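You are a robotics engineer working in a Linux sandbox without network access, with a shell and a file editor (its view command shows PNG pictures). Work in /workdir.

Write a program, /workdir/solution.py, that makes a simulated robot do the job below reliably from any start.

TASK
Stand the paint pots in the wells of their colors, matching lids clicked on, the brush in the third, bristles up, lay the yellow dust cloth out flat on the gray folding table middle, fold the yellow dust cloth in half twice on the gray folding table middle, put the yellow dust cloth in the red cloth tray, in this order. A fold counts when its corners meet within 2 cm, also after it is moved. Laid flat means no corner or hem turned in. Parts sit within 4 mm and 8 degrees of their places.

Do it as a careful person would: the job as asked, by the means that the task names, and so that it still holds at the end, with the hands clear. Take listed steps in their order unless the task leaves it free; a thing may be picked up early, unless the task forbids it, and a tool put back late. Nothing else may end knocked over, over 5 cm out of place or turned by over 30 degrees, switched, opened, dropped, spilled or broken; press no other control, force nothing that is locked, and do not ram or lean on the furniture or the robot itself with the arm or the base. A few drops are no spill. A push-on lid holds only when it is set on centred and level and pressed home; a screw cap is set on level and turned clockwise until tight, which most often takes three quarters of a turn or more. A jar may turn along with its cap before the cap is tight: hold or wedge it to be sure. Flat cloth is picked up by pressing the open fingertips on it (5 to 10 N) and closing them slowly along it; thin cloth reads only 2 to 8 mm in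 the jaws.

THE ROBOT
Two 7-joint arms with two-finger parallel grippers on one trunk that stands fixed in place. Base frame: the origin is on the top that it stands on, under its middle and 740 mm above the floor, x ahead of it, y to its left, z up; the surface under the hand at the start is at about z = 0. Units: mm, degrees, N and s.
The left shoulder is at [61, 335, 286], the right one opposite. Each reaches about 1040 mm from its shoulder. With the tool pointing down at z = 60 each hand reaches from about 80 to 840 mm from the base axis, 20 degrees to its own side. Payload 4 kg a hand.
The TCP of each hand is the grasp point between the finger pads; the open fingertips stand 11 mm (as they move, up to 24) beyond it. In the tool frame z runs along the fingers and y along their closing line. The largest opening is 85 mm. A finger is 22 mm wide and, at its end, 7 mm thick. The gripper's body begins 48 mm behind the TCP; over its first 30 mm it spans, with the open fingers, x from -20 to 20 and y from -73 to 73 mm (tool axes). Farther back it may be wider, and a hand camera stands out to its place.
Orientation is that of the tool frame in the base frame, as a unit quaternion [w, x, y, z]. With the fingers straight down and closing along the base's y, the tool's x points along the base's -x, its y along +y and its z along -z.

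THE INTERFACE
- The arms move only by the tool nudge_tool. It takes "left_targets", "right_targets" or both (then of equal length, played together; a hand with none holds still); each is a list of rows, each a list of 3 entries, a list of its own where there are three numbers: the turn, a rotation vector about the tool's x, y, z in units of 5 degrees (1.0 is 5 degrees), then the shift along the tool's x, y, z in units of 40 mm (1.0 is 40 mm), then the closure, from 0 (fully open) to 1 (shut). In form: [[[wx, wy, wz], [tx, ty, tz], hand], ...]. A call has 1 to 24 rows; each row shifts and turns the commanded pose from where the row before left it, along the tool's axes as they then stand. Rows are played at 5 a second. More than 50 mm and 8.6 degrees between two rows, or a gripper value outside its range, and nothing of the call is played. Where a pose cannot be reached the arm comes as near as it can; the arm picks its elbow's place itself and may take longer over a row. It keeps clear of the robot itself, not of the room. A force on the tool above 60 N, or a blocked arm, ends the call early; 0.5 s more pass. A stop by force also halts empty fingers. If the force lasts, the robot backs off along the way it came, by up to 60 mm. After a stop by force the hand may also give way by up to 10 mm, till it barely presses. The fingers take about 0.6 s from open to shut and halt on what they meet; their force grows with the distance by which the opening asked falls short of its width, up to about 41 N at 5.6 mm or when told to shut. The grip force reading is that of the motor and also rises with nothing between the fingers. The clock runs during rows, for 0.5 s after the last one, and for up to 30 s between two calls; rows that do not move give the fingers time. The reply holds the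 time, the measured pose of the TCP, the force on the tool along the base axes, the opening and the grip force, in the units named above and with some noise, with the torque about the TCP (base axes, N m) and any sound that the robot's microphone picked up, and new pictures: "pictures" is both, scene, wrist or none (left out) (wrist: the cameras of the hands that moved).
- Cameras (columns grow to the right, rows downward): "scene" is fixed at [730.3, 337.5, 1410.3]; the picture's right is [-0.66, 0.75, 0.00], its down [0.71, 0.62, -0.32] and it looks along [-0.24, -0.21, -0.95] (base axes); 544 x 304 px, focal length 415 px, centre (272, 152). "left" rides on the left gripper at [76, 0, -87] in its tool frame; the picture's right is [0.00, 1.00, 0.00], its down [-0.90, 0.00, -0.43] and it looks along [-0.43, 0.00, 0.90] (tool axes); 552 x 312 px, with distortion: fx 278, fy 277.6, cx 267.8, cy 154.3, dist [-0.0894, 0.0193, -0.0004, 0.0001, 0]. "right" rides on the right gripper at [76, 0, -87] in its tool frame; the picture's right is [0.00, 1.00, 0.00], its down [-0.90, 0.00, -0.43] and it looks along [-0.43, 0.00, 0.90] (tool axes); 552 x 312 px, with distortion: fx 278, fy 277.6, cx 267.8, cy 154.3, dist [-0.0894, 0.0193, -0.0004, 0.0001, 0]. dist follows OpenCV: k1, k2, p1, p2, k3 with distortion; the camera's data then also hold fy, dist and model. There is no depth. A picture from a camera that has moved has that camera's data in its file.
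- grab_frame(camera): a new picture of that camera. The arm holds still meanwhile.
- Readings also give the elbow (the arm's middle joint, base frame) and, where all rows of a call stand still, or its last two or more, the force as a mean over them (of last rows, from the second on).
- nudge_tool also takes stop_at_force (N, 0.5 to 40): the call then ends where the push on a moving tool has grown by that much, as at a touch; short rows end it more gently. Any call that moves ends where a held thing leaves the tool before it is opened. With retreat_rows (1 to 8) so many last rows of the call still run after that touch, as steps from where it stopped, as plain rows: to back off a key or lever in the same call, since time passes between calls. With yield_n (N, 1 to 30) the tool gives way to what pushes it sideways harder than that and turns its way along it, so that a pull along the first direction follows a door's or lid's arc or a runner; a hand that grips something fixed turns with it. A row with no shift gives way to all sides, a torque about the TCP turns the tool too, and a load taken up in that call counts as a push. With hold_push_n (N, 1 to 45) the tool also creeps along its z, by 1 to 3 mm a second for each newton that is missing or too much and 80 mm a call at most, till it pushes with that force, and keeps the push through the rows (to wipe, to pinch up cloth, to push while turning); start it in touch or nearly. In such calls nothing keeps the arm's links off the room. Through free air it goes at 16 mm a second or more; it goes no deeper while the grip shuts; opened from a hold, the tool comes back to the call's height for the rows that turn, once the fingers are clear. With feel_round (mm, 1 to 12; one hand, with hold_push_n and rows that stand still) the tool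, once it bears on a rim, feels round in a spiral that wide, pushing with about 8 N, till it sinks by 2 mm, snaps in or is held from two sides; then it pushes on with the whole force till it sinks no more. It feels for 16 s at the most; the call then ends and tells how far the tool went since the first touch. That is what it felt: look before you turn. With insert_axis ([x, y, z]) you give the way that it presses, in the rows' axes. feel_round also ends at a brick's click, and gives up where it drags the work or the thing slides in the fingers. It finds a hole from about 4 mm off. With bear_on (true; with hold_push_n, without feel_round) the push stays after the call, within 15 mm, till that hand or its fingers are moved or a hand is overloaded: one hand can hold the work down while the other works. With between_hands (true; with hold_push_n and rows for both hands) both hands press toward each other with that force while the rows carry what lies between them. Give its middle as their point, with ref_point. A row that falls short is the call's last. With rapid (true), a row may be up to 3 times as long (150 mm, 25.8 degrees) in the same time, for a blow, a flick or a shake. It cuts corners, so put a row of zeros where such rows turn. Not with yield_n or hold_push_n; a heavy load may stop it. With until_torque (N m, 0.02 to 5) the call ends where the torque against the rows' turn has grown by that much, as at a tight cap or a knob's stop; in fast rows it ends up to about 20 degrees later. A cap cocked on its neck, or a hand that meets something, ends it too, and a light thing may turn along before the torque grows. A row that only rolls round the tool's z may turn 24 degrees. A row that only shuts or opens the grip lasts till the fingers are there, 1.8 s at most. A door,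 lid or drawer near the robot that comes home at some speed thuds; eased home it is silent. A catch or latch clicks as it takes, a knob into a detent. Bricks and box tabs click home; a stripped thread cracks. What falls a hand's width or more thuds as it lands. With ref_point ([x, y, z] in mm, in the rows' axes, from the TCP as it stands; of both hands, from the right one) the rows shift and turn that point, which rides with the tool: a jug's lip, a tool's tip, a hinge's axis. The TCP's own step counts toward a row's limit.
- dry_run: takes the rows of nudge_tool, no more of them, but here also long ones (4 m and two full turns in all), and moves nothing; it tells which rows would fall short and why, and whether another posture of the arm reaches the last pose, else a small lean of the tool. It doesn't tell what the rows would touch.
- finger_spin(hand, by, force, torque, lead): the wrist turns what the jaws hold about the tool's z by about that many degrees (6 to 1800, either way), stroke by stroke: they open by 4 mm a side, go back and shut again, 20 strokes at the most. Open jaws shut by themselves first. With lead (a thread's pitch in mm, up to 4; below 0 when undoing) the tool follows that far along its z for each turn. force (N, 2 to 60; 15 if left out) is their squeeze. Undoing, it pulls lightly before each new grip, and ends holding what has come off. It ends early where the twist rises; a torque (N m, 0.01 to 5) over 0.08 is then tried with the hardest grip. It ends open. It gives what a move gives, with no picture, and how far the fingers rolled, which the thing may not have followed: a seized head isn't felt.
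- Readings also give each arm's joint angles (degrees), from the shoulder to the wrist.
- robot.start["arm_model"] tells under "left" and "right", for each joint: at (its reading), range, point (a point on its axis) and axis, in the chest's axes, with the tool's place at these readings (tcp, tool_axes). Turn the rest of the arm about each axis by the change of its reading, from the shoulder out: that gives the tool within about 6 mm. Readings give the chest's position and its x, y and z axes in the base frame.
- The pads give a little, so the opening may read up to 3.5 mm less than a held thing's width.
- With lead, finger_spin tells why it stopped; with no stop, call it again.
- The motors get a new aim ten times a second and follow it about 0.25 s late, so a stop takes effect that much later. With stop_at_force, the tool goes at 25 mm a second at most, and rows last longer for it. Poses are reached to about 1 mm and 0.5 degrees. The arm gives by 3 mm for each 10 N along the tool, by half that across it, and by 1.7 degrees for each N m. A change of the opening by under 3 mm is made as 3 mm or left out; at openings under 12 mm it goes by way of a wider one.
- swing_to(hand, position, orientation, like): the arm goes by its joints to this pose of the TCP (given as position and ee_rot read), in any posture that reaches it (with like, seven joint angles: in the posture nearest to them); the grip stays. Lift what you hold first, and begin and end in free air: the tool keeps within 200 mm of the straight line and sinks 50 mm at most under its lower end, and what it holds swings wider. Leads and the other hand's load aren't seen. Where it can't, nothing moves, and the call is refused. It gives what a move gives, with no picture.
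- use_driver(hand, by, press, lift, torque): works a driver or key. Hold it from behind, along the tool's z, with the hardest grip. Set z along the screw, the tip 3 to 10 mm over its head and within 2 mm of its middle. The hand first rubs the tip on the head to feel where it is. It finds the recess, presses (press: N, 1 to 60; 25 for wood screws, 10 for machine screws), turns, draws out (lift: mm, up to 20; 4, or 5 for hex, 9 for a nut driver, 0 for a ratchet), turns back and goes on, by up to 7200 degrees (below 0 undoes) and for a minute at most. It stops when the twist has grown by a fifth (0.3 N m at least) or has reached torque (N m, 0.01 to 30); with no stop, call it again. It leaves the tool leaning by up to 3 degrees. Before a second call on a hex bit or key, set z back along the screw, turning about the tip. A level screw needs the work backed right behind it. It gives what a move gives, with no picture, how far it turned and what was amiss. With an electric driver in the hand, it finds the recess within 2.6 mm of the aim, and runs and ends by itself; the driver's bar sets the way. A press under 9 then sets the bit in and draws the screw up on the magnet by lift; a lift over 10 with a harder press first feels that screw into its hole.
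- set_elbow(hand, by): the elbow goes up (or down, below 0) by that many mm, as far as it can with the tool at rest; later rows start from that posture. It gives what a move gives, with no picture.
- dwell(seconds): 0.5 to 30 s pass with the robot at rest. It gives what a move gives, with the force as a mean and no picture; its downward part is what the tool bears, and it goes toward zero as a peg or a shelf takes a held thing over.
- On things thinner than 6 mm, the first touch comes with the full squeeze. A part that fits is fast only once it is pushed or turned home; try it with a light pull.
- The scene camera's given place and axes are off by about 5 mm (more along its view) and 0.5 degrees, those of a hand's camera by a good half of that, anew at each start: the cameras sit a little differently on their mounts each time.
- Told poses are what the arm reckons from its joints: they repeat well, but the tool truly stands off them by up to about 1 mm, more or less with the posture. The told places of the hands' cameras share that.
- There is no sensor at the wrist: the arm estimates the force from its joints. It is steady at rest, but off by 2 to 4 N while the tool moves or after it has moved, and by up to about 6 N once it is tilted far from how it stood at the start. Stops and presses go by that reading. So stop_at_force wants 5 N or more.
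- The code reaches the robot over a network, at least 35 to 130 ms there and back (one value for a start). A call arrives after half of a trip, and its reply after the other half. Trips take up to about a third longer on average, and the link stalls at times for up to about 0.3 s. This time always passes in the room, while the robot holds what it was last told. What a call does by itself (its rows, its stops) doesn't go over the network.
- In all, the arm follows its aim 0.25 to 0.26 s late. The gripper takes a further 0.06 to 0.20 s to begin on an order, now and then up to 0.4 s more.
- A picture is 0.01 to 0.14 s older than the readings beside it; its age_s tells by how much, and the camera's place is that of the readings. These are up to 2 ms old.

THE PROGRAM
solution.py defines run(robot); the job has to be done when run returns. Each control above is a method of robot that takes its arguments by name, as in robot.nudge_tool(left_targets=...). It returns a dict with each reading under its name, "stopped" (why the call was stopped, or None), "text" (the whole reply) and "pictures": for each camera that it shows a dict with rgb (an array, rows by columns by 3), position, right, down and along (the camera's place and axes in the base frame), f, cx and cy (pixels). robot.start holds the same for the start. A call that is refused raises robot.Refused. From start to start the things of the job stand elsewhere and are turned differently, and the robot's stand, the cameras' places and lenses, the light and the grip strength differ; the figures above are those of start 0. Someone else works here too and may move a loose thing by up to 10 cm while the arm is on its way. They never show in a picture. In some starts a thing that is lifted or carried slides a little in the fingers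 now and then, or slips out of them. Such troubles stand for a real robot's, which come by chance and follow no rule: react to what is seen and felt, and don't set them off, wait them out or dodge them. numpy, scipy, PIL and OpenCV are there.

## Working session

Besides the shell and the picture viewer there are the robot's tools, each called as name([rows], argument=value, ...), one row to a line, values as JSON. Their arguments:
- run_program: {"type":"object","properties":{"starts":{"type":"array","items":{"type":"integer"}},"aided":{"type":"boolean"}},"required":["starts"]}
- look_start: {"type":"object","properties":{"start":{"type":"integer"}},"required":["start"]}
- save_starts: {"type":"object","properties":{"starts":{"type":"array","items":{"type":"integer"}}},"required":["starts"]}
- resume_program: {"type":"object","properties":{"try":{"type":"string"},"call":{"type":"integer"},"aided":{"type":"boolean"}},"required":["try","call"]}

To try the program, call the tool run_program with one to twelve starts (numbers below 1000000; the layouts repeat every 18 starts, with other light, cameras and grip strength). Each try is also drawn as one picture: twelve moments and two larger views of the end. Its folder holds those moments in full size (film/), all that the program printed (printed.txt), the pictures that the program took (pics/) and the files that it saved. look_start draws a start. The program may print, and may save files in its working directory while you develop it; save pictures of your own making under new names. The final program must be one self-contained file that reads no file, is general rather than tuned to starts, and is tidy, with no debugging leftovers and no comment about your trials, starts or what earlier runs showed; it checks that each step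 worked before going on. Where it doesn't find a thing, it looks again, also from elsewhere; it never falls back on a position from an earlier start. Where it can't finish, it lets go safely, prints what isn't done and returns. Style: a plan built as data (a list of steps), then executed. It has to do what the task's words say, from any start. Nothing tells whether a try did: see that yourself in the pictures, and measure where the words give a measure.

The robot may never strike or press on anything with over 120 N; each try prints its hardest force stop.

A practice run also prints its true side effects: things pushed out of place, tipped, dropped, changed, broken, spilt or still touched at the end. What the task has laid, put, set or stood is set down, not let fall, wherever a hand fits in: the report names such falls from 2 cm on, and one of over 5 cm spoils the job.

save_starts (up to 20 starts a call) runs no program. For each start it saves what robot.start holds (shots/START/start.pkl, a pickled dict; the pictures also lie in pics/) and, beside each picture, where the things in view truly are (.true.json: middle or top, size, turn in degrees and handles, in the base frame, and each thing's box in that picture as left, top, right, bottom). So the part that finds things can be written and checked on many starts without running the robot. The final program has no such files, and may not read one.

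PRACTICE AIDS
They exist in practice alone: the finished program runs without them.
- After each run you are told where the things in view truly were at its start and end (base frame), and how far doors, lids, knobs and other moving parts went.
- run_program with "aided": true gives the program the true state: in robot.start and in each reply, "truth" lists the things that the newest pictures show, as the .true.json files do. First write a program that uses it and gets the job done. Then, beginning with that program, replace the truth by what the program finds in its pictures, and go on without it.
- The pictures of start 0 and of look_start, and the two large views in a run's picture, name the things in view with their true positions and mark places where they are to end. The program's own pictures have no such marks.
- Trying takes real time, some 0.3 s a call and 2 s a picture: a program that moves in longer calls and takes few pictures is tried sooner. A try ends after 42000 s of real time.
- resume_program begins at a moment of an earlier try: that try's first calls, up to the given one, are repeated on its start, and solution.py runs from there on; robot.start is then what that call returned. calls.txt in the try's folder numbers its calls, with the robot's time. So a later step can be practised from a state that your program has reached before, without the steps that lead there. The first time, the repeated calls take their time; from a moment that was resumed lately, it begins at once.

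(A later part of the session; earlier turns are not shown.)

```bash
cd /workdir; cat src/a_core.py src/f_sheet.py src/i_main.py
```

```text
import contextlib
import dataclasses
import functools
import itertools
import math
import re

import cv2
import numpy as np
from scipy import ndimage, optimize
from scipy.spatial.transform import Rotation

FULL_OPEN = 85.0
CAMERA_TILT = 25.5
CAMERA_PLACE = np.array([76.0, 0.0, -87.0])
WRIST_TO_TCP = 309.5
GIVE = 0.3                      # mm that the arm gives along the tool for each newton


class Trouble(Exception):
    """A step cannot go on as planned."""


# ---------------------------------------------------------------- geometry
# A hand's pose is seven numbers: x, y, z of the TCP, the heading of the tool's x (the camera's side),
# the lean of the fingers toward the base's x and y, in degrees, and the opening.

def unit(v):
    v = np.asarray(v, float)
    return v / max(np.linalg.norm(v), 1e-9)


def apart(a, b):
    return float(np.linalg.norm(np.asarray(a)[:2] - np.asarray(b)[:2]))


def heading(degrees):
    return np.array([math.cos(math.radians(degrees)), math.sin(math.radians(degrees))])


def bearing(v):
    return math.degrees(math.atan2(v[1], v[0]))


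def wrap(degrees, period=360.0):
    return (degrees + period / 2) % period - period / 2


def across(v):
    return np.array([-v[1], v[0]])


def spun(v, degrees):
    """Vectors in the plane, turned anticlockwise."""
    c, s = heading(degrees)
    return np.asarray(v, float) @ np.array([[c, s], [-s, c]])


def pose(xy, z, yaw, lean=(0.0, 0.0), opening=FULL_OPEN):
    return np.array([xy[0], xy[1], z, yaw, lean[0], lean[1], opening], float)


def axes_of(p):
    """The tool's axes, as columns, for one pose or an array of poses."""
    flat = np.radians(np.reshape(p, (-1, 7))[:, 3:6])
    zero = np.zeros(len(flat))
    c, s = np.cos(flat[:, 0]), np.sin(flat[:, 0])
    upright = np.stack([c, s, zero, s, -c, zero, zero, zero, zero - 1], 1).reshape(-1, 3, 3)
    lean = Rotation.from_rotvec(np.c_[flat[:, 2], -flat[:, 1], zero]).as_matrix()
    return (lean @ upright).reshape(np.shape(p)[:-1] + (3, 3))


def pose_of(position, axes, near_yaw, opening):
    z = axes[:, 2]
    lean = unit(z[:2]) * math.degrees(math.acos(np.clip(-z[2], -1, 1)))
    upright = Rotation.from_rotvec([-lean[1], lean[0], 0.0], degrees=True).as_matrix() @ axes
    return pose(position, position[2], near_yaw + wrap(bearing(upright[:, 0]) - near_yaw), lean, opening)


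def moved(p, dxy=(0.0, 0.0), dz=0.0, opening=None):
    p = p + np.array([dxy[0], dxy[1], dz, 0, 0, 0, 0.0])
    if opening is not None:
        p[6] = opening
    return p


def tip_reach(opening):
    """How far the fingertips stand beyond the TCP at this opening."""
    return 24.0 - 0.935 * (56.94 - np.sqrt(57.15 ** 2 - (opening / 2 - 4.9) ** 2))


def tip_pose(xy, z, yaw, lean=(0.0, 0.0), opening=0.0):
    """The pose that puts the middle between the fingertips at this place."""
    return by_tips(pose(xy, z, yaw, lean, opening))


def by_tips(poses):
    """Poses given by the place of the fingertips, as poses of the TCP."""
    poses = np.array(poses)
    poses[..., :3] -= axes_of(poses)[..., 2] * tip_reach(poses[..., 6, None])
    return poses


def tip_of(p):
    return p[:3] + axes_of(p)[:, 2] * tip_reach(p[6])


def view_pose(xy, height, yaw, tilt=CAMERA_TILT, opening=FULL_OPEN):
    """The pose whose camera looks at this place from this height: straight down at the full tilt."""
    p = pose(np.asarray(xy)[:2] + heading(yaw) * height * math.tan(math.radians(CAMERA_TILT - tilt)),
             height, yaw, heading(yaw) * tilt, opening)
    p[:3] -= axes_of(p) @ CAMERA_PLACE
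    return p


def rows_between(a, b, step=45.0, angle=8.0):
    d = b - a
    tilt, lean = math.hypot(d[4], d[5]), max(math.hypot(a[4], a[5]), math.hypot(b[4], b[5]))
    return max(np.linalg.norm(d[:3]) / step, math.hypot(abs(d[3]) + tilt * lean / 120, tilt) / angle)


# ---------------------------------------------------------------- the arms

class Kinematics:
    """An arm's joints, worked for many postures at once."""

    def __init__(self, model, chest, chest_axes, sign):
        frame = np.array(chest_axes, float).T
        self.sign = sign
        self.rest = np.radians(model["at"])
        self.limits = np.array(model["range"], float)
        self.points = np.array(model["point"]) @ frame.T + chest
        self.axes = np.array([unit(a) for a in model["axis"]]) @ frame.T
        self.skews = np.array([np.cross(np.eye(3), a) for a in self.axes])
        self.tcp = frame @ model["tcp"] + chest
        self.tool = Rotation.from_matrix(frame @ np.array(model["tool_axes"]).T).as_matrix()
        self.foot, self.shoulder = self.points[0], self.points[1]
        self.upper = np.linalg.norm(self.points[3] - self.points[1])
        self.fore = np.linalg.norm(self.points[5] - self.points[3])

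    def forward(self, q):
        """For each posture: the TCP, the tool's axes, and each joint's point and axis."""
        rot, shift = np.tile(np.eye(3), (len(q), 1, 1)), np.zeros((len(q), 3))
        points, axes = np.empty((len(q), 7, 3)), np.empty((len(q), 7, 3))
        for i, skew in enumerate(self.skews):
            points[:, i], axes[:, i] = rot @ self.points[i] + shift, rot @ self.axes[i]
            angle = (q[:, i] - self.rest[i])[:, None, None]
            rot = rot @ (np.eye(3) + np.sin(angle) * skew + (1 - np.cos(angle)) * (skew @ skew))
            shift = points[:, i] - rot @ self.points[i]
        return rot @ self.tcp + shift, rot @ self.tool, points, axes

    def follow(self, q, poses, rounds=3):
        """The postures that the least joint motion reaches, their joints' points, and the misses in mm."""
        goal, q = axes_of(poses), q.copy()
        for left in range(rounds, -1, -1):
            tcp, tool, points, axes = self.forward(q)
            twist = np.cross(tool, goal, axis=1).sum(2) / 2
            miss = np.c_[poses[:, :3] - tcp, 200 * twist]
            size = np.linalg.norm(miss, axis=1)
            if not left or size.max() < 1:
                return q, points, size
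            jac = np.concatenate([np.cross(axes, tcp[:, None] - points), 200 * axes], 2)
            miss *= np.minimum(1, 120 / np.maximum(size, 1e-6))[:, None]
            q += (jac @ np.linalg.solve(jac.transpose(0, 2, 1) @ jac + 60 * np.eye(6), miss[..., None]))[..., 0]

    def upright(self, poses):
        """The postures with the elbow up that reach these poses."""
        z = axes_of(poses)[:, :, 2]
        arm = poses[:, :3] - WRIST_TO_TCP * z - self.shoulder
        span = np.clip(np.linalg.norm(arm, axis=1), abs(self.upper - self.fore) + 1, self.upper + self.fore - 1)
        azimuth = np.arctan2(arm[:, 1], arm[:, 0])
        lift = np.arctan2(np.hypot(arm[:, 0], arm[:, 1]), arm[:, 2]) - np.arccos(
            (self.upper ** 2 + span ** 2 - self.fore ** 2) / (2 * self.upper * span))
        bend = np.arccos((span ** 2 - self.upper ** 2 - self.fore ** 2) / (2 * self.upper * self.fore))
        pitch = np.arctan2(z[:, 0] * np.cos(azimuth) + z[:, 1] * np.sin(azimuth), z[:, 2]) % (2 * np.pi)
        roll = -self.sign * (np.radians(poses[:, 3]) - azimuth)
        q = np.c_[-self.sign * azimuth, lift, 0 * lift, bend, 0 * lift, pitch - lift - bend, roll]
        return self.follow(q, poses, 12)[0]


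class Hand:
    """One arm: its model, its newest readings and the pose that it was last told."""

    def __init__(self, side, start):
        self.side = side
        self.sign = 1 if side == "left" else -1
        self.model = Kinematics(start["arm_model"][side], np.array(start["chest position"]), start["chest axes"],
                                self.sign)
        self.read(start)
        self.aim = moved(self.pose, opening=FULL_OPEN)

    def read(self, reply):
        def get(name):
            return np.array(reply[f"{self.side}_{name}"], float)

        w, x, y, z = get("ee_rot")
        self.joints = np.radians(get("joint angles"))
        self.force = get("wrist_force")
        self.opening = float(get("gripper_width"))
        rolled = self.joints.copy()
        rolled[[4, 6]] = 0
        axes = self.model.forward(rolled[None])[3][0]
        yaw = wrap(bearing(axes[5]) - 90) - self.sign * math.degrees(
            self.joints[6] + self.joints[4] * math.cos(self.joints[5]))
        self.pose = pose_of(get("position"), Rotation.from_quat([x, y, z, w]).as_matrix(), yaw, self.opening)

    def outward(self, xy):
        """The heading from the shoulder to this place: the middle of the wrist's range there."""
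        return bearing(np.asarray(xy)[:2] - self.model.shoulder[:2])

    def yaws(self, xy, yaw, period=180.0):
        """The headings, whole periods from this one, that lie in the wrist's range at this place."""
        middle = self.outward(xy)
        first = middle + wrap(yaw - middle, period)
        count = int(180 / period) + 1
        return [first + k * period for k in range(-count, count + 1) if abs(first + k * period - middle) < 165]


class Path:
    """Rows for one hand or both, gathered before they are played."""

    def __init__(self, *hands):
        self.hands = hands
        self.rows = {hand: [hand.aim] for hand in hands}

    def ends(self):
        return [self.rows[hand][-1] for hand in self.hands]

    def to(self, *goals, speed=220.0, rows=1):
        """Straight on to one pose for each hand, at most at this speed in mm/s."""
        count = max([rows] + [math.ceil(rows_between(a, b, speed / 5) - 1e-6) for a, b in zip(self.ends(), goals)])
        for hand, start, goal in zip(self.hands, self.ends(), goals):
            self.rows[hand] += [start + (goal - start) * i / count for i in range(1, count + 1)]
        return self

    def through(self, keys, speed=220.0):
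        """On through a list of poses for each hand, without halting at them."""
        keys = np.array([np.vstack([start, way]) for start, way in zip(self.ends(), keys)])
        legs = [max(rows_between(a, b, speed / 5) for a, b in zip(keys[:, i], keys[:, i + 1])) + 1e-6
                for i in range(keys.shape[1] - 1)]
        marks = np.r_[0, np.cumsum(legs)]
        times = np.linspace(0, marks[-1], math.ceil(marks[-1]) + 1)[1:]
        for hand, way in zip(self.hands, keys):
            self.rows[hand] += list(np.array([np.interp(times, marks, column) for column in way.T]).T)
        return self

    def up(self, dz, **how):
        return self.to(*[moved(p, dz=dz) for p in self.ends()], **how)

    def grip(self, opening, rows=1):
        return self.to(*[moved(p, opening=opening) for p in self.ends()], rows=rows)

    def wait(self, rows):
        return self.to(*self.ends(), rows=rows)


# ---------------------------------------------------------------- seeing the cloth

CLOTH = np.array([330.0, 270.0])


def fit_line(points):
    """A point on the line through these points, its direction, and how far they stray from it."""
    dx, dy, x, y = cv2.fitLine(np.float32(points), cv2.DIST_HUBER, 0.7, 0.01, 0.01)[:, 0].astype(float)
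    along = np.array([dx, dy]) * np.sign(np.array([dx, dy]) @ (points[-1] - points[0]))
    return np.array([x, y]), along, float(np.std((points - (x, y)) @ across(along)))


def crossing(first, second):
    normal = across(second[1])
    return first[0] + first[1] * ((second[0] - first[0]) @ normal) / (first[1] @ normal + 1e-9)


@dataclasses.dataclass(eq=False)
class Corner:
    """A point of the outline that may be one of the cloth's corners."""
    xy: np.ndarray
    sides: tuple                # the headings in which the outline leaves it, anticlockwise and clockwise
    index: int
    trust: float


class Sheet:
    """The cloth as one picture shows it from above: its outline runs anticlockwise, a point to each mm."""

    def __init__(self, view, near, reach=330, z=2.0):
        self.grid, colours, seen = view.plan(z, near, reach, 1.0)
        self.shade = colours[..., 0]
        red, blue = colours[..., 1], colours[..., 2]
        yellow = (blue < -0.52) & (red < 0.6) & (red < -0.45 * blue) & seen
        sheen = (blue < -0.3) & (red < -0.45 * blue) & (red > 0) & (self.shade > 0) & seen
        found = blobs(opened(closed(yellow | sheen & closed(yellow, 12), 2), 2), 2500)
        if not found:
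            raise Trouble("the cloth is not in sight")
        self.mask = ndimage.binary_fill_holes(found[0])
        border = max(cv2.findContours(self.mask.astype(np.uint8), cv2.RETR_EXTERNAL, cv2.CHAIN_APPROX_NONE)[0], key=len)[:, 0]
        self.whole = ndimage.minimum_filter(seen, 9, mode="constant")[border[:, 1], border[:, 0]].mean() > 0.985
        points = ndimage.gaussian_filter1d(self.grid[border[:, 1], border[:, 0]], 1.5, axis=0, mode="wrap")
        points = points[::int(np.sign(cv2.contourArea(np.float32(points), True)))]
        run = np.r_[0, np.cumsum(np.linalg.norm(np.diff(points, axis=0), axis=1))]
        self.outline = np.array([np.interp(np.arange(run[-1]), run, column) for column in points.T]).T
        self.area, self.centre = float(self.mask.sum()), self.grid[self.mask].mean(0)

    def stretch(self, first, last):
        return self.outline.take(np.arange(first, last), 0, mode="wrap")

    def quad(self):
        """The four-sided figure that fits the outline; its first side is a long one."""
        box = rectangle(*box_round(self.outline))[::-1]
        box = np.roll(box, int(apart(box[0], box[1]) < apart(box[1], box[2])), 0)
        lines = []
        for a, b in zip(box, np.roll(box, -1, 0)):
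            along, depth = ((self.outline - a) @ np.c_[unit(b - a), across(unit(b - a))]).T
            mine = (depth < 45) & (along > 14) & (along < apart(a, b) - 14)
            lines.append(fit_line(self.outline[mine][np.argsort(along[mine])]) if mine.sum() > 20 else (a, unit(b - a)))
        return np.array([crossing(lines[i - 1], lines[i]) for i in range(4)])

    def flaws(self, size):
        """How far the outline is from a rectangle of this size, in mm: in its sides' lengths, and at its worst point."""
        quad = self.quad()
        lengths = np.linalg.norm(np.roll(quad, -1, 0) - quad, axis=1)
        sides = np.array([block(a, b, 0, 0) for a, b in zip(quad, np.roll(quad, 1, 0))])
        cut = np.linalg.norm(self.outline[:, None] - quad, axis=2).min(0)
        return lengths - np.tile(size, 2), max(cut.max(), plan_gap(self.outline, sides).min(1).max())

    def fits(self, size, share, slack, flaw):
        """Whether it covers this share of a rectangle, with its sides and its worst point no farther off than so many mm."""
        lengths, worst = self.flaws(size)
        return self.area > share * np.prod(size) and abs(lengths).max() < slack and worst < flaw

    @property
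    def folded(self):
        """Whether it is small and square like a cloth that is folded."""
        return self.area < 0.6 * np.prod(CLOTH) and self.area > 0.88 * np.prod(box_round(self.outline)[2:])

    def roughness(self, region):
        """The steepest changes of shade within a region, in per cent for each mm."""
        slopes = np.hypot(*np.gradient(cv2.GaussianBlur(self.shade, (0, 0), 1.8)))
        return 100 * float(np.percentile(slopes[region], 97)) if region.any() else math.inf

    def inside(self, margin):
        return cv2.distanceTransform(self.mask.astype(np.uint8), cv2.DIST_L2, 3) > margin

    def corners(self):
        """The outline's points that look most like a corner lying flat: sharp, square, straight-sided and smooth."""
        before, after = (np.roll(self.outline, step, 0) - self.outline for step in (14, -14))
        angles = np.degrees(np.arctan2(after[:, 0] * before[:, 1] - after[:, 1] * before[:, 0], (after * before).sum(1))) % 360
        inside, corners = self.inside(4), []
        for i in np.flatnonzero((angles == ndimage.minimum_filter1d(angles, 41, mode="wrap")) & (angles < 135)):
            first, second = fit_line(self.stretch(i - 30, i - 4)), fit_line(self.stretch(i + 5, i + 31))
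            angle = 180 - wrap(bearing(second[1]) - bearing(first[1]))
            blunt = min(apart(crossing(first, second), self.outline[i]), 8.0)
            inward = bearing(second[1] - first[1])
            rough = self.roughness(inside & (np.linalg.norm(self.grid - self.outline[i], axis=2) < 42))
            doubt = ((angle - 90) / 22) ** 2 + (max(0.0, blunt - 2) / 2.5) ** 2 + ((first[2] + second[2]) / 1.2) ** 2 \
                + min(3.0, (rough / 2.5) ** 2)
            corners.append(Corner(self.outline[i] - heading(inward) * min(blunt, 2.5),
                                  (bearing(second[1]), bearing(-first[1])), i, math.exp(-doubt / 2)))
        return sorted(corners, key=lambda corner: -corner.trust)


# ---------------------------------------------------------------- the job

@dataclasses.dataclass
class Step:
    """A step of the job. Where it fails, the job goes on from the step that is named, or else from the next one."""
    words: str
    action: object
    back_to: str = None
    vital: bool = False


def make_plan(scene):
    parts, cloth = PartHandler(scene), ClothWork(scene)
    flat = "lay the cloth out flat"
    return [Step("find the things", scene.survey, "find the things", vital=True),
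            *[Step(words, functools.partial(parts.fit_in, name)) for words, name in (
                ("stand the cream pot in its well", "cream pot"), ("stand the green pot in its well", "green pot"),
                ("click the cream lid on", "cream lid"), ("click the green lid on", "green lid"),
                ("stand the brush in the third well", "brush"))],
            Step(flat, cloth.lay_flat, flat, vital=True),
            Step("fold the cloth in half", cloth.fold_once, flat, vital=True),
            Step("fold the cloth in half again", cloth.fold_again, flat, vital=True),
            Step("put the cloth in the tray", cloth.stow, flat, vital=True)]


def clear_away(body):
    """Lowers whatever the hands still hold, lets go and takes them up out of the way."""
    for hand in body.hands:
        with contextlib.suppress(Trouble, body.robot.Refused):
            if hand.aim[6] < 5 and hand.opening > 0.8:
                body.play(Path(hand).up(min(-1, 20 - tip_of(hand.aim)[2]), speed=25), stop_at_force=8)
            if hand.aim[6] < 40 or tip_of(hand.aim)[2] < SAFE_HEIGHT:
                body.play(Path(hand).grip(max(44, hand.aim[6]), 3).up(max(1, SAFE_HEIGHT - tip_of(hand.aim)[2])))


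def execute(plan, body, repeats=5):
    """Goes through the plan; gives the steps that are not done."""
    index, undone = 0, []
    while index < len(plan):
        step = plan[index]
        try:
            step.action()
        except (Trouble, body.robot.Refused) as trouble:
            print(f"{step.words}: {trouble}")
            clear_away(body)
            if step.back_to and repeats:
                index, repeats = [other.words for other in plan].index(step.back_to), repeats - 1
                continue
            if step.vital:
                return undone + plan[index:]
            undone.append(step)
        index += 1
    return undone


def run(robot):
    body = Body(robot)
    undone = execute(make_plan(Scene(body)), body)
    clear_away(body)
    print("not done: " + "; ".join(step.words for step in undone) if undone else "all done")
```

```bash
cd /workdir; cat src/b_plan.py; cat src/dev.py src/dev2.py src/x8.py
```

```text
# ---------------------------------------------------------------- rehearsing a motion

FORBIDDEN = 100.0               # the cost from which a way is not gone
SAFE_HEIGHT = 130.0             # fingertips this high pass over all that stands on the table

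# Balls that cover the hand, in the tool's axes: x, y when shut, y gained for each mm of opening, z, radius.
FINGER_BALLS = np.array([(x, s * y, s * 0.5, z, r) for s in (-1, 1) for x, y, z, r in (
    (-6, 3, -5, 5), (6, 3, -5, 5), (-5, 5, -18, 7), (5, 5, -18, 7), (0, 9, -32, 11), (0, 16, -48, 15))])
PALM_BALLS = np.array([(0, -41, -0.14, -68, 22), (0, 41, 0.14, -68, 22), (0, 0, 0, -75, 28), (0, 0, 0, -115, 44),
                       (0, 0, 0, -160, 46), (0, 0, 0, -210, 46), (0, 0, 0, -260, 48), (0, 0, 0, -310, 54),
                       (78, 0, 0, -97, 33), (45, 0, 0, -120, 30)])
HAND_BALLS = np.vstack([FINGER_BALLS, PALM_BALLS])
COLUMN_HEIGHTS = np.arange(30.0, 300, 50)
BALL_RADII = np.r_[HAND_BALLS[:, 4], [48.0] * 4, [54.0] * 6, [52.0] * len(COLUMN_HEIGHTS)]
OUTER = slice(0, len(HAND_BALLS))
COARSE = np.r_[4, 10, len(FINGER_BALLS):len(BALL_RADII)]
COARSE_RADII = BALL_RADII[COARSE] + np.r_[18, 18, [0] * (len(COARSE) - 2)]
# The robot's own middle: its foot, the plate on it, the mast and the head.
TRUNK_BALLS = np.array([(0, 0, 15, 54), (45, 0, 98, 36), (0, 0, 98, 40), (-50, 0, 98, 40), (-100, 0, 98, 45)]
                       + [(-0.27 * z, 0, 100 + z, 32) for z in range(40, 800, 45)] + [(-220, 0, 950, 130)], float)


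def hand_balls(poses):
    opening = poses[..., 6, None]
    z = HAND_BALLS[:, 3] + (np.arange(len(HAND_BALLS)) < len(FINGER_BALLS)) * tip_reach(opening)
    local = np.stack([HAND_BALLS[:, 0] + 0 * z, HAND_BALLS[:, 1] + HAND_BALLS[:, 2] * opening, z], -1)
    return poses[..., None, :3] + local @ np.swapaxes(axes_of(poses), -1, -2)


def arm_balls(model, poses, points):
    shoulder, elbow, wrist = (points[..., i, None, :] for i in (1, 3, 5))
    column = np.c_[np.tile(model.foot[:2], (len(COLUMN_HEIGHTS), 1)), COLUMN_HEIGHTS]
    return np.concatenate([hand_balls(poses),
                           wrist + (elbow - wrist) * np.linspace(0.2, 0.8, 4)[:, None],
                           elbow + (shoulder - elbow) * np.linspace(0, 0.85, 6)[:, None],
                           np.broadcast_to(column, poses.shape[:-1] + column.shape)], -2)


def gap_between(a, a_radii, b, b_radii):
    """The least gap between two sets of balls, over all leading axes."""
    square = (a ** 2).sum(-1)[..., :, None] + (b ** 2).sum(-1)[..., None, :] - 2 * a @ np.swapaxes(b, -1, -2)
    return (np.sqrt(np.maximum(square, 0)) - a_radii[:, None] - b_radii).min((-1, -2))


def block(a, b, radius, height):
    """Something that stands on the table: a line in the plane, a radius round it, and its height."""
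    return np.array([a[0], a[1], b[0], b[1], radius, height], float)


def table_top(left_edge):
    return block((-1e4, left_edge - 1e5), (1e4, left_edge - 1e5), 1e5, 0)


def plan_gap(xy, blocks):
    """How far each point lies from each block's outline, seen from above."""
    start, line = blocks[:, :2], blocks[:, 2:4] - blocks[:, :2]
    offset = np.asarray(xy)[..., None, :2] - start
    along = np.clip((offset * line).sum(-1) / np.maximum((line ** 2).sum(-1), 1e-9), 0, 1)
    return np.linalg.norm(offset - along[..., None] * line, axis=-1) - blocks[:, 4]


def block_gap(balls, radii, blocks):
    if not len(blocks):
        return np.full(balls.shape[:-2], 1e3)
    blocks = np.array(blocks)
    side, above = plan_gap(balls, blocks), balls[..., 2, None] - blocks[:, 5]
    gap = np.hypot(np.maximum(side, 0), np.maximum(above, 0)) + np.minimum(np.maximum(side, above), 0)
    return (gap - radii[:, None]).min((-1, -2))


def squeeze(margin, hard, easy):
    """A cost that is nothing with an easy margin, 1 at the hard limit and forbidding beyond it."""
    short = np.maximum(easy - margin, 0) / (easy - hard)
    return np.where(margin < hard, FORBIDDEN * short, short ** 2)


LEANS = np.array([[(x, y) for y in range(-40, 41, 8)] for x in range(-32, 33, 8)], float)


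def lean_strains(hand, tips, leans):
    """How hard it comes to the arm to have its fingertips at each place with each of that place's leans."""
    angle = np.radians(np.linalg.norm(leans, axis=-1, keepdims=True))
    back = np.concatenate([-np.radians(leans) * np.sinc(angle / np.pi), np.cos(angle)], -1)
    arm = tips[:, None, None] + back * (WRIST_TO_TCP + 24) - hand.model.shoulder
    span, aside = np.linalg.norm(arm, axis=-1), np.linalg.norm(arm[..., :2], axis=-1)
    trunk = gap_between(tips[:, None, None, None] + back[..., None, :] * np.array([[110.0], [220.0], [330.0]]),
                        np.full(3, 52.0), TRUNK_BALLS[:9, :3], TRUNK_BALLS[:9, 3])
    return sum((np.maximum(short, 0) / scale) ** 2 for short, scale in (
        (280 - span, 14), (span - 695, 14), (190 - aside, 40), (35 - trunk, 12), (angle[..., 0] - 0.72, 0.03)))


def easy_leans(tips, wishes):
    """For each hand and place of its fingertips, a lean near the wished one that keeps the arm at ease.

    Hands that are near each other splay apart, and lean alike along the line between them."""
    first, last = (tips[hand][:, :2] for hand in (list(tips)[0], list(tips)[-1]))
    span = np.linalg.norm(last - first, axis=1)[:, None, None, None]
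    line = np.where(span > 1, (last - first)[:, None, None] / np.maximum(span, 1), [1.0, 0.0])
    grid = LEANS[..., :1] * line + LEANS[..., 1:] * line[..., ::-1] * [-1, 1]
    costs, splays = {}, {}
    for hand, side in zip(tips, (1, -1)):
        splays[hand] = line * side * np.clip((160 - span) / 6, 0, 12) * (span > 1)
        costs[hand] = lean_strains(hand, tips[hand], grid + splays[hand]) \
            + ((grid - wishes[:, None, None]) ** 2).sum(-1) / 15 ** 2
    shared = sum(cost.min(2, keepdims=True) for cost in costs.values())
    leans = {}
    for hand, cost in costs.items():
        cost = np.where(span[..., 0] < 200, cost - cost.min(2, keepdims=True) + shared, cost)
        weight = np.exp(-4 * (cost - cost.min((1, 2), keepdims=True)))[..., None]
        leans[hand] = (weight * grid).sum((1, 2)) / weight.sum((1, 2)) + splays[hand][:, 0, 0]
    return leans


class Rehearsal:
    """Ways that one hand might go, each a list of key poses, tried on the arm's model."""

    def __init__(self, hand, ways, blocks, from_here=False, steps=3, leaving=False):
        self.ways = np.array(ways)
        model = hand.model
        share = np.arange(1, steps + 1)[:, None] / steps
        legs = self.ways[:, :-1, None] + np.diff(self.ways, axis=1)[:, :, None] * share
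        poses = np.concatenate([self.ways[:, :1], legs.reshape(len(ways), -1, 7)], 1)
        q = np.tile(hand.joints, (len(ways), 1)) if from_here else model.upright(poses[:, 0])
        joints, points, misses = [], [], []
        poses = poses[:, int(leaving):]
        for i in range(poses.shape[1]):
            q, at, miss = model.follow(q, poses[:, i], 6)
            joints.append(q), points.append(at), misses.append(miss)
        self.joints = np.degrees(np.stack(joints, 1))
        balls = arm_balls(model, poses, np.stack(points, 1))
        self.balls = balls[:, :, COARSE]
        room = np.minimum(self.joints - model.limits[:, 0], model.limits[:, 1] - self.joints).min(1)
        own = len(BALL_RADII) - len(COLUMN_HEIGHTS) - 1
        self.parts = {
            "reach": squeeze(-np.max(misses, 0), -6.0, -2.0),
            "joints": squeeze(room, np.array([8, 8, 8, 2.5, 8, 3, 7]), np.array([40, 30, 60, 14, 50, 15, 35])).sum(1),
            "trunk": squeeze(gap_between(self.balls, COARSE_RADII, TRUNK_BALLS[:, :3], TRUNK_BALLS[:, 3]).min(1), 8, 35),
            "column": squeeze(gap_between(balls[:, :, OUTER], BALL_RADII[OUTER], balls[:, :, own:],
                                          BALL_RADII[own:]).min(1), 15, 45),
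            "things": 3 * squeeze(block_gap(balls[:, :, OUTER], BALL_RADII[OUTER], blocks[1:]).min(1), 1.5, 14),
            "table": squeeze(block_gap(balls[:, :, len(FINGER_BALLS):own], BALL_RADII[len(FINGER_BALLS):own],
                                       blocks[:1]).min(1), 6, 20)}
        self.cost = sum(self.parts.values())

    def clear_of(self, balls):
        return squeeze(gap_between(self.balls, COARSE_RADII, balls, COARSE_RADII).min(1), 10, 45)


class Body:
    """The robot's controls."""

    def __init__(self, robot):
        self.robot = robot
        self.left, self.right = self.hands = [Hand(side, robot.start) for side in ("left", "right")]
        self.reply = robot.start
        self.heard, self.row_reached = "", 0
        self.table = table_top(1e4)
        self.things = lambda: []

    def blocks(self):
        """The table's top and then all that stands on it."""
        return [self.table] + self.things()

    def other(self, hand):
        return self.right if hand is self.left else self.left

    def take(self, reply):
        self.reply = reply
        self.heard += reply["text"]
        for hand in self.hands:
            hand.read(reply)
        return reply["stopped"]

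    @staticmethod
    def row(a, b):
        axes = axes_of(a)
        spin = Rotation.from_matrix(axes.T @ axes_of(b)).as_rotvec(degrees=True) / 5
        return [spin.tolist(), (axes.T @ (b[:3] - a[:3]) / 40).tolist(), float(np.clip(1 - b[6] / FULL_OPEN, 0, 1))]

    def play(self, path, **options):
        """Plays a path; tells why it stopped early, or None."""
        count = len(path.rows[path.hands[0]]) - 1
        for first in range(0, count, 24):
            rows = {hand: path.rows[hand][first:first + 25] for hand in path.hands}
            targets = {hand.side + "_targets": [self.row(a, b) for a, b in zip(poses, poses[1:])]
                       for hand, poses in rows.items()}
            stopped = self.take(self.robot.nudge_tool(**targets, **options))
            for hand, poses in rows.items():
                hand.aim = poses[-1]
                if stopped or "hold_push_n" in options or rows_between(hand.aim, hand.pose, 1.6, 1.0) > 1:
                    down = axes_of(hand.pose)[:, 2]
                    load = -float(hand.force @ down)
                    hand.aim = moved(hand.pose, opening=hand.aim[6])
                    hand.aim[:3] += down * GIVE * (load if load > 4 and not stopped else 0)
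            if stopped:
                row = re.search(r"row (\d+)", stopped)
                self.row_reached = min(count, first + (int(row.group(1)) if row else 24))
                return stopped
        return None

    def play_out(self, path):
        """Plays a path to its end, also where the cloth leaves a hand on the way; tells whether it did leave."""
        stopped, left = self.play(path), False
        while stopped:
            if "left the tool" not in stopped:
                raise Trouble(f"the way is barred: {stopped}")
            rest = [path.rows[hand][self.row_reached:] for hand in path.hands]
            path, left = Path(*path.hands).through(rest, 130), True
            stopped = self.play(path)
        return left

    def rate(self, ways):
        """The cost of each way. Both hands go the ways of the same number together; a hand with none rests."""
        trials = [Rehearsal(hand, ways.get(hand, [[self.rest_pose(hand)]]), self.blocks()) for hand in self.hands]
        return trials[0].cost + trials[1].cost + 2 * trials[0].clear_of(trials[1].balls)

    def polish(self, ways, stiffness, rounds=5, count=36):
        """Searches at random for leans that make these ways easier; the fingertips keep their places.

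        For each key, the stiffness is the cost of ten degrees; the first key keeps its lean. Gives the cost and the ways."""
        random = np.random.default_rng(0)
        tips = {hand: np.array([np.r_[tip_of(p), p[3:]] for p in way]) for hand, way in ways.items()}
        places = np.linspace(0, 4, len(stiffness))[:, None]
        blend = np.maximum(0, 1 - abs(places - np.arange(1, 5)))
        blend[1:, 0] = np.maximum(blend[1:, 0], places[1:, 0] < 1)
        best, spread = np.zeros((len(ways), 4, 2)), 9.0
        for _ in range(rounds):
            shape = (count,) + best.shape
            draws = best + spread * (random.normal(size=shape) * 0.6 + random.normal(size=(count, 1, 4, 2)) * 0.7) \
                * (random.random((count, 1, 4, 1)) < 0.7)
            draws[0] = best
            offsets = np.zeros((count, len(ways), len(stiffness), 7))
            offsets[..., 4:6] = blend @ draws
            tried = {hand: by_tips(keys + offsets[:, i]) for i, (hand, keys) in enumerate(tips.items())}
            costs = self.rate(tried) + ((offsets / 10) ** 2).sum((1, 3)) @ stiffness
            i = np.argmin(costs)
            best, spread = draws[i], spread * (0.9 if costs[i] > FORBIDDEN else 0.6)
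        return float(costs[i]), {hand: keys[i] for hand, keys in tried.items()}

    def swing(self, hand, goal):
        """Goes by the joints to this pose, with the elbow up; tells what hindered it, or None."""
        x, y, z, w = Rotation.from_matrix(axes_of(goal)).as_quat()
        like = np.degrees(hand.model.upright(goal[None])[0])
        try:
            stopped = self.take(self.robot.swing_to(hand=hand.side, position=goal[:3].tolist(),
                                                    orientation=[w, x, y, z], like=like.tolist()))
        except self.robot.Refused as refusal:
            return str(refusal)
        hand.aim = moved(hand.pose, opening=hand.aim[6])
        return stopped

    def rest_pose(self, hand):
        return pose((350, 430), 260, 0, opening=hand.aim[6]) if hand is self.left else \
            pose((290, -270), 260, 20, opening=hand.aim[6])

    def routes(self, hand, goal):
        """Ways of five keys from where the hand is to the goal: at once, early or late, over the top or by the side."""
        start, rest = hand.aim, self.rest_pose(hand)
        quarters = [start + (goal - start) * i / 4 for i in range(5)]
        bow = np.outer([0, 0.8, 1, 0.8, 0], np.eye(7)[2] * 90)
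        out = np.outer([0, 0.8, 1, 0.8, 0], np.r_[heading(hand.outward(quarters[2])) * 110, np.zeros(5)])
        rest[3] = quarters[2][3]
        ways = np.array([quarters, quarters + bow, quarters + out, quarters + out + bow,
                         [start, quarters[2], goal, goal, goal], [start, start, start, quarters[2], goal],
                         [start, rest, rest, rest, goal], [start, rest, goal, goal, goal]])
        lengths = [sum(rows_between(a, b) for a, b in zip(way, way[1:])) for way in ways]
        return ways, np.array(lengths) / 25 + [0, 0.1, 0.1, 0.2, 0.3, 0.3, 0.3, 0.3]

    def best_route(self, goals):
        """The best routes of the left and the right hand to their goals, and their cost."""
        routes = [self.routes(hand, goals[hand]) for hand in self.hands]
        trials = [Rehearsal(hand, ways, self.blocks(), True, leaving=True) for hand, (ways, _) in zip(self.hands, routes)]
        left, right = (trial.cost + (trial.joints[:, -1, 2] / 60) ** 2 + extra for trial, (_, extra) in zip(trials, routes))
        gaps = gap_between(trials[0].balls[:, None], COARSE_RADII, trials[1].balls[None], COARSE_RADII)
        total = left[:, None] + right + 2 * squeeze(gaps[:, :, 1:].min(2), 8, 45)
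        i, j = np.unravel_index(np.argmin(total), total.shape)
        return (routes[0][0][i], routes[1][0][j]), float(total[i, j])

    def travel(self, goals):
        """Takes the hands through free air to these poses; a hand with no goal gives way if it must."""
        low = [hand for hand in goals if tip_of(hand.aim)[2] < SAFE_HEIGHT - 25 and apart(hand.aim, goals[hand]) > 40]
        if low:
            self.play(Path(*low).to(*[moved(hand.aim, dz=SAFE_HEIGHT - tip_of(hand.aim)[2]) for hand in low]))
        ways, cost = self.best_route({hand: goals.get(hand, hand.aim) for hand in self.hands})
        if len(goals) == 1 and cost > 2:
            aside = self.best_route({hand: goals.get(hand, self.rest_pose(hand)) for hand in self.hands})
            ways, cost = min((ways, cost), (aside[0], aside[1] + 0.5), key=lambda choice: choice[1])
        if cost < FORBIDDEN:
            moving = {hand: way for hand, way in zip(self.hands, ways) if hand in goals or np.ptp(way, axis=0).any()}
            stopped = self.play(Path(*moving).through(moving.values()))
        else:
            stopped = self.swing_round(goals)
        if not stopped and not self.arrived(goals):
            stopped = self.swing_round(goals) or (None if self.arrived(goals) else "an arm fell short")
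        if stopped:
            raise Trouble(f"the way is barred: {stopped}")

    def arrived(self, goals):
        """Brings elbows that have drifted sideways back up; tells whether the hands are at their goals, and at ease."""
        for hand in goals:
            if abs(math.degrees(hand.joints[2])) > 22:
                with contextlib.suppress(self.robot.Refused):
                    self.take(self.robot.set_elbow(hand=hand.side, by=150))
        return all(rows_between(hand.pose, goal, 9, 5) < 1 and abs(math.degrees(hand.joints[2])) < 80
                   for hand, goal in goals.items())

    def swing_round(self, goals):
        """Reaches the goals by the joints and by way of the rest poses, where no straight route serves."""
        for hand in sorted(self.hands, key=lambda hand: -hand.sign * hand.aim[1]):
            if rows_between(hand.aim, self.rest_pose(hand)) > 0.5:
                self.swing(hand, self.rest_pose(hand))
        ways, cost = self.best_route({hand: goals.get(hand, hand.aim) for hand in self.hands})
        if cost < FORBIDDEN:
            return self.play(Path(*self.hands).through(ways))
        for hand, goal in goals.items():
            stopped = self.swing(hand, moved(goal, dz=max(0.0, SAFE_HEIGHT + 30 - tip_of(goal)[2])))
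            if stopped:
                return stopped
        return self.play(Path(*goals).to(*goals.values()))

# ---------------------------------------------------------------- DEV
import pickle, time, os, sys, traceback
np.set_printoptions(precision=1, suppress=True, linewidth=200)
_play, _swing = Body.play, Body.swing
START = int(os.getcwd().split('start')[-1].split('_')[0]) if 'start' in os.getcwd().split('/')[-1] else -1
def log(*a):
    with open('log.txt', 'a') as f: _print(*a, file=f)
_print = print
def print(*a):
    log('PRINT', *a); _print(*a)
def _state(self, h, want):
    log('    ', h.side[0], ' '.join(f'{v:.1f}' for v in h.pose), '| err', ' '.join(f'{v:.1f}' for v in (h.pose - want)[:4]), '| F', ' '.join(f'{v:.1f}' for v in h.force), '| q', *np.degrees(h.joints).round().astype(int))
def _text(self):
    extra = [l for l in self.reply['text'].split('\n') if not l.startswith(('left', 'right', 'chest', 'clock', 'stopped', 'stops so'))]
    if extra: log('     TEXT', extra)
def _who(n=2):
    f, names = sys._getframe(n), []
    while f and len(names) < 3: names.append(f.f_code.co_name); f = f.f_back
    return '<'.join(names)
def _logged(self, path, **o):
    t = time.time(); want = dict(zip(path.hands, path.ends()))
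    r = _play(self, path, **o)
    log(f"[{self.reply['clock']:.1f}] {_who()} rows {len(path.rows[path.hands[0]])-1} real {time.time()-t:.0f} {o or ''} {(r or '')[:110]}")
    for h in path.hands: _state(self, h, want[h])
    _text(self)
    return r
def _swung(self, hand, goal):
    t = time.time(); r = _swing(self, hand, goal)
    log(f"[{self.reply['clock']:.1f}] SWING real {time.time()-t:.0f} {r or ''}"); _state(self, hand, goal); _text(self)
    return r
_arrived = Body.arrived
def _elbowed(self, goals):
    q = {h: h.joints.copy() for h in goals}; t = self.reply['clock']; r = _arrived(self, goals)
    if t != self.reply['clock'] or not r: log(f"[{self.reply['clock']:.1f}] ELBOW", '' if r else 'ASTRAY', *[f'{h.side} {np.degrees(q[h]).round()} -> {np.degrees(h.joints).round()}' for h in goals])
    return r
Body.play, Body.swing, Body.arrived = _logged, _swung, _elbowed
SHOTS = []
class Spy:
    """keeps every picture with the truth beside it"""
    def __init__(self, robot): self.r = robot; self.scene = None; self.tag = ''
    def __getattr__(self, n): return getattr(self.r, n)
    def grab_frame(self, camera):
        r = self.r.grab_frame(camera=camera); T = {t['name']: t for t in r.get('truth', [])}; sc = self.scene
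        sh = dict(n=len(SHOTS), tag=self.tag or _who(3), camera=camera, pic=r['pictures'][camera], truth=T, opening={h.side: h.opening for h in sc.body.hands}, poses={h.side: h.pose.copy() for h in sc.body.hands},
                  mount=sc.mount.copy(), gray=sc.gray, pose=sc.hand.pose.copy(), clock=sc.body.reply['clock'])
        SHOTS.append(dict(truth=T, tag=sh['tag'])); self.tag = ''
        with open('shots.pk', 'ab') as f: pickle.dump(sh, f)
        c = T.get('yellow dust cloth')
        log('SHOT', sh['n'], sh['tag'], *(('CLOTH', np.array(c['own_corners']).astype(int).tolist(), 'open', c['lies_open'], 'top', c['top_z']) if c else ()))
        return r
def spied(robot):
    spy = Spy(robot); init = Scene.__init__
    def __init__(self, body): init(self, body); spy.scene = self
    Scene.__init__ = __init__
    return spy
def last(name):
    return next((s['truth'][name] for s in SHOTS[::-1] if name in s['truth']), None)
class Cap(BaseException): pass
_run, _take = run, Body.take
def _capped(self, reply):
    r = _take(self, reply)
    if reply['clock'] > CAP: raise Cap()
    return r
Body.take = _capped
def cloth_line(tag):
    c = SHOTS[-1]['truth'].get('yellow dust cloth')
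    if not c: return f'{tag} no truth'
    C = np.array(c['own_corners']); d = lambda i, j: int(round(np.linalg.norm(C[i] - C[j])))
    D = {f'{i}{j}': d(i, j) for i, j in ((0, 3), (1, 2), (0, 1), (2, 3), (0, 2), (1, 3))}
    ds = f'SPREAD {max(D.values())}' if max(D.values()) < 70 else ' '.join(f'{k}:{v}' for k, v in D.items() if v < 70 or min(D.values()) >= 70)
    return f"{tag} n{len(SHOTS) - 1} open {c['lies_open']} top {c['top_z']:.0f} z {C[:, 2].astype(int).tolist()} {ds}"
def watch(cls, name, shoot=None, show=None):
    f = getattr(cls, name)
    def g(self, *a, **k):
        r = f(self, *a, **k)
        cams = shoot(self, *a) if shoot else ()
        for cam in cams:
            self.body.robot.tag = name; self.body.robot.grab_frame(camera=cam)
        log('EV', round(self.body.reply['clock']), name, show(self, r, *a) if show else '', cloth_line('|') if cams or name == 'see' else '')
        return r
    setattr(cls, name, g)
def _sheet(self, s, *a):
    size = CLOTH if s.area > 60000 or a[0] > 400 else HALF if s.area > 32000 else QUARTER; l, w = s.flaws(size)
    return f"{'' if s.whole else 'PART '}share {s.area / np.prod(size):.2f} sides {l.round().astype(int).tolist()} worst {w:.0f} rough {s.roughness(s.inside(7)):.1f}"
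def _at(grips):
    c = last('yellow dust cloth'); C = np.array(c['own_corners'])[:, :2] if c else np.zeros((4, 2))
    return ' '.join(f'{np.argmin(d)}@{d.min():.0f}' for g in grips for d in [np.linalg.norm(C - g.xy, axis=1)])
def _plan(self, p, hold, held=False):
    return f"{type(hold).__name__} {'' if held else _at(hold.grips)} span {hold.span:.0f} " + (f"cost {p.cost:.0f} at {p.shape.mean(0).round().astype(int).tolist()} course {p.course:.0f}" if p else 'none')
_both = lambda s, fl, *a: [h.side for h in fl.keys]
_open = lambda s, r, fl, *a: str([h.opening for h in fl.keys])
watch(ClothWork, 'see', show=_sheet)
watch(ClothHandler, 'plan', show=_plan)
watch(ClothHandler, 'pinch', _both, show=lambda s, r, fl, f: f'{r} {"".join(h.side[0] for h in fl.keys)} o{fl.hold.grips[0].opening}')
watch(ClothHandler, 'stretch', _both, show=lambda s, r, fl: f"{_open(s, r, fl)} span {apart(*[tip_of(h.aim) for h in fl.keys]):.0f} {(s.body.reply['stopped'] or '')[:20]}")
watch(ClothHandler, 'glide', _both, show=_open)
watch(ClothHandler, 'put_back')
watch(ClothHandler, 'pat', lambda *a: ['left'])
watch(ClothHandler, 'drag')
_out = Body.play_out
def _outed(self, path):
    r = _out(self, path); who = _who(2)
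    if who.startswith('stow') or who.startswith('set_down') and path.ends()[0][6] > 30:
        for h in path.hands: self.robot.tag = 'in ' + who.split('<')[0]; self.robot.grab_frame(camera=h.side)
        log('ev', who.split('<')[0], [h.opening for h in path.hands], 'LEFT' if r else '', cloth_line('|'))
    elif r: log('EV left the tool', who)
    return r
Body.play_out = _outed
def run(robot):
    vary(LIST.index(START) if START in LIST else 0)
    try: _run(spied(robot))
    except Cap: log('EV CAP'); _print('CAP')
    except Exception: log('CRASH', traceback.format_exc()); _print('CRASH')
LIST = [18, 19, 20, 21, 22, 41, 25, 26, 45, 31, 34, 29]
CAP = 470
def vary(V):
    ClothWork.CORNER = ((40, 30, 9), (50, 34, 9))[V % 2]
    ClothWork.FIRST = ((40, 8), (64, 8))[V // 2 % 2]
    ClothWork.SECOND = (((64, 76, 85), 10), ((85, 64, 54), 10), ((54, 76, 64), 10))[V % 3]
    log('VARIANT', ClothWork.CORNER, ClothWork.FIRST, ClothWork.SECOND)
```

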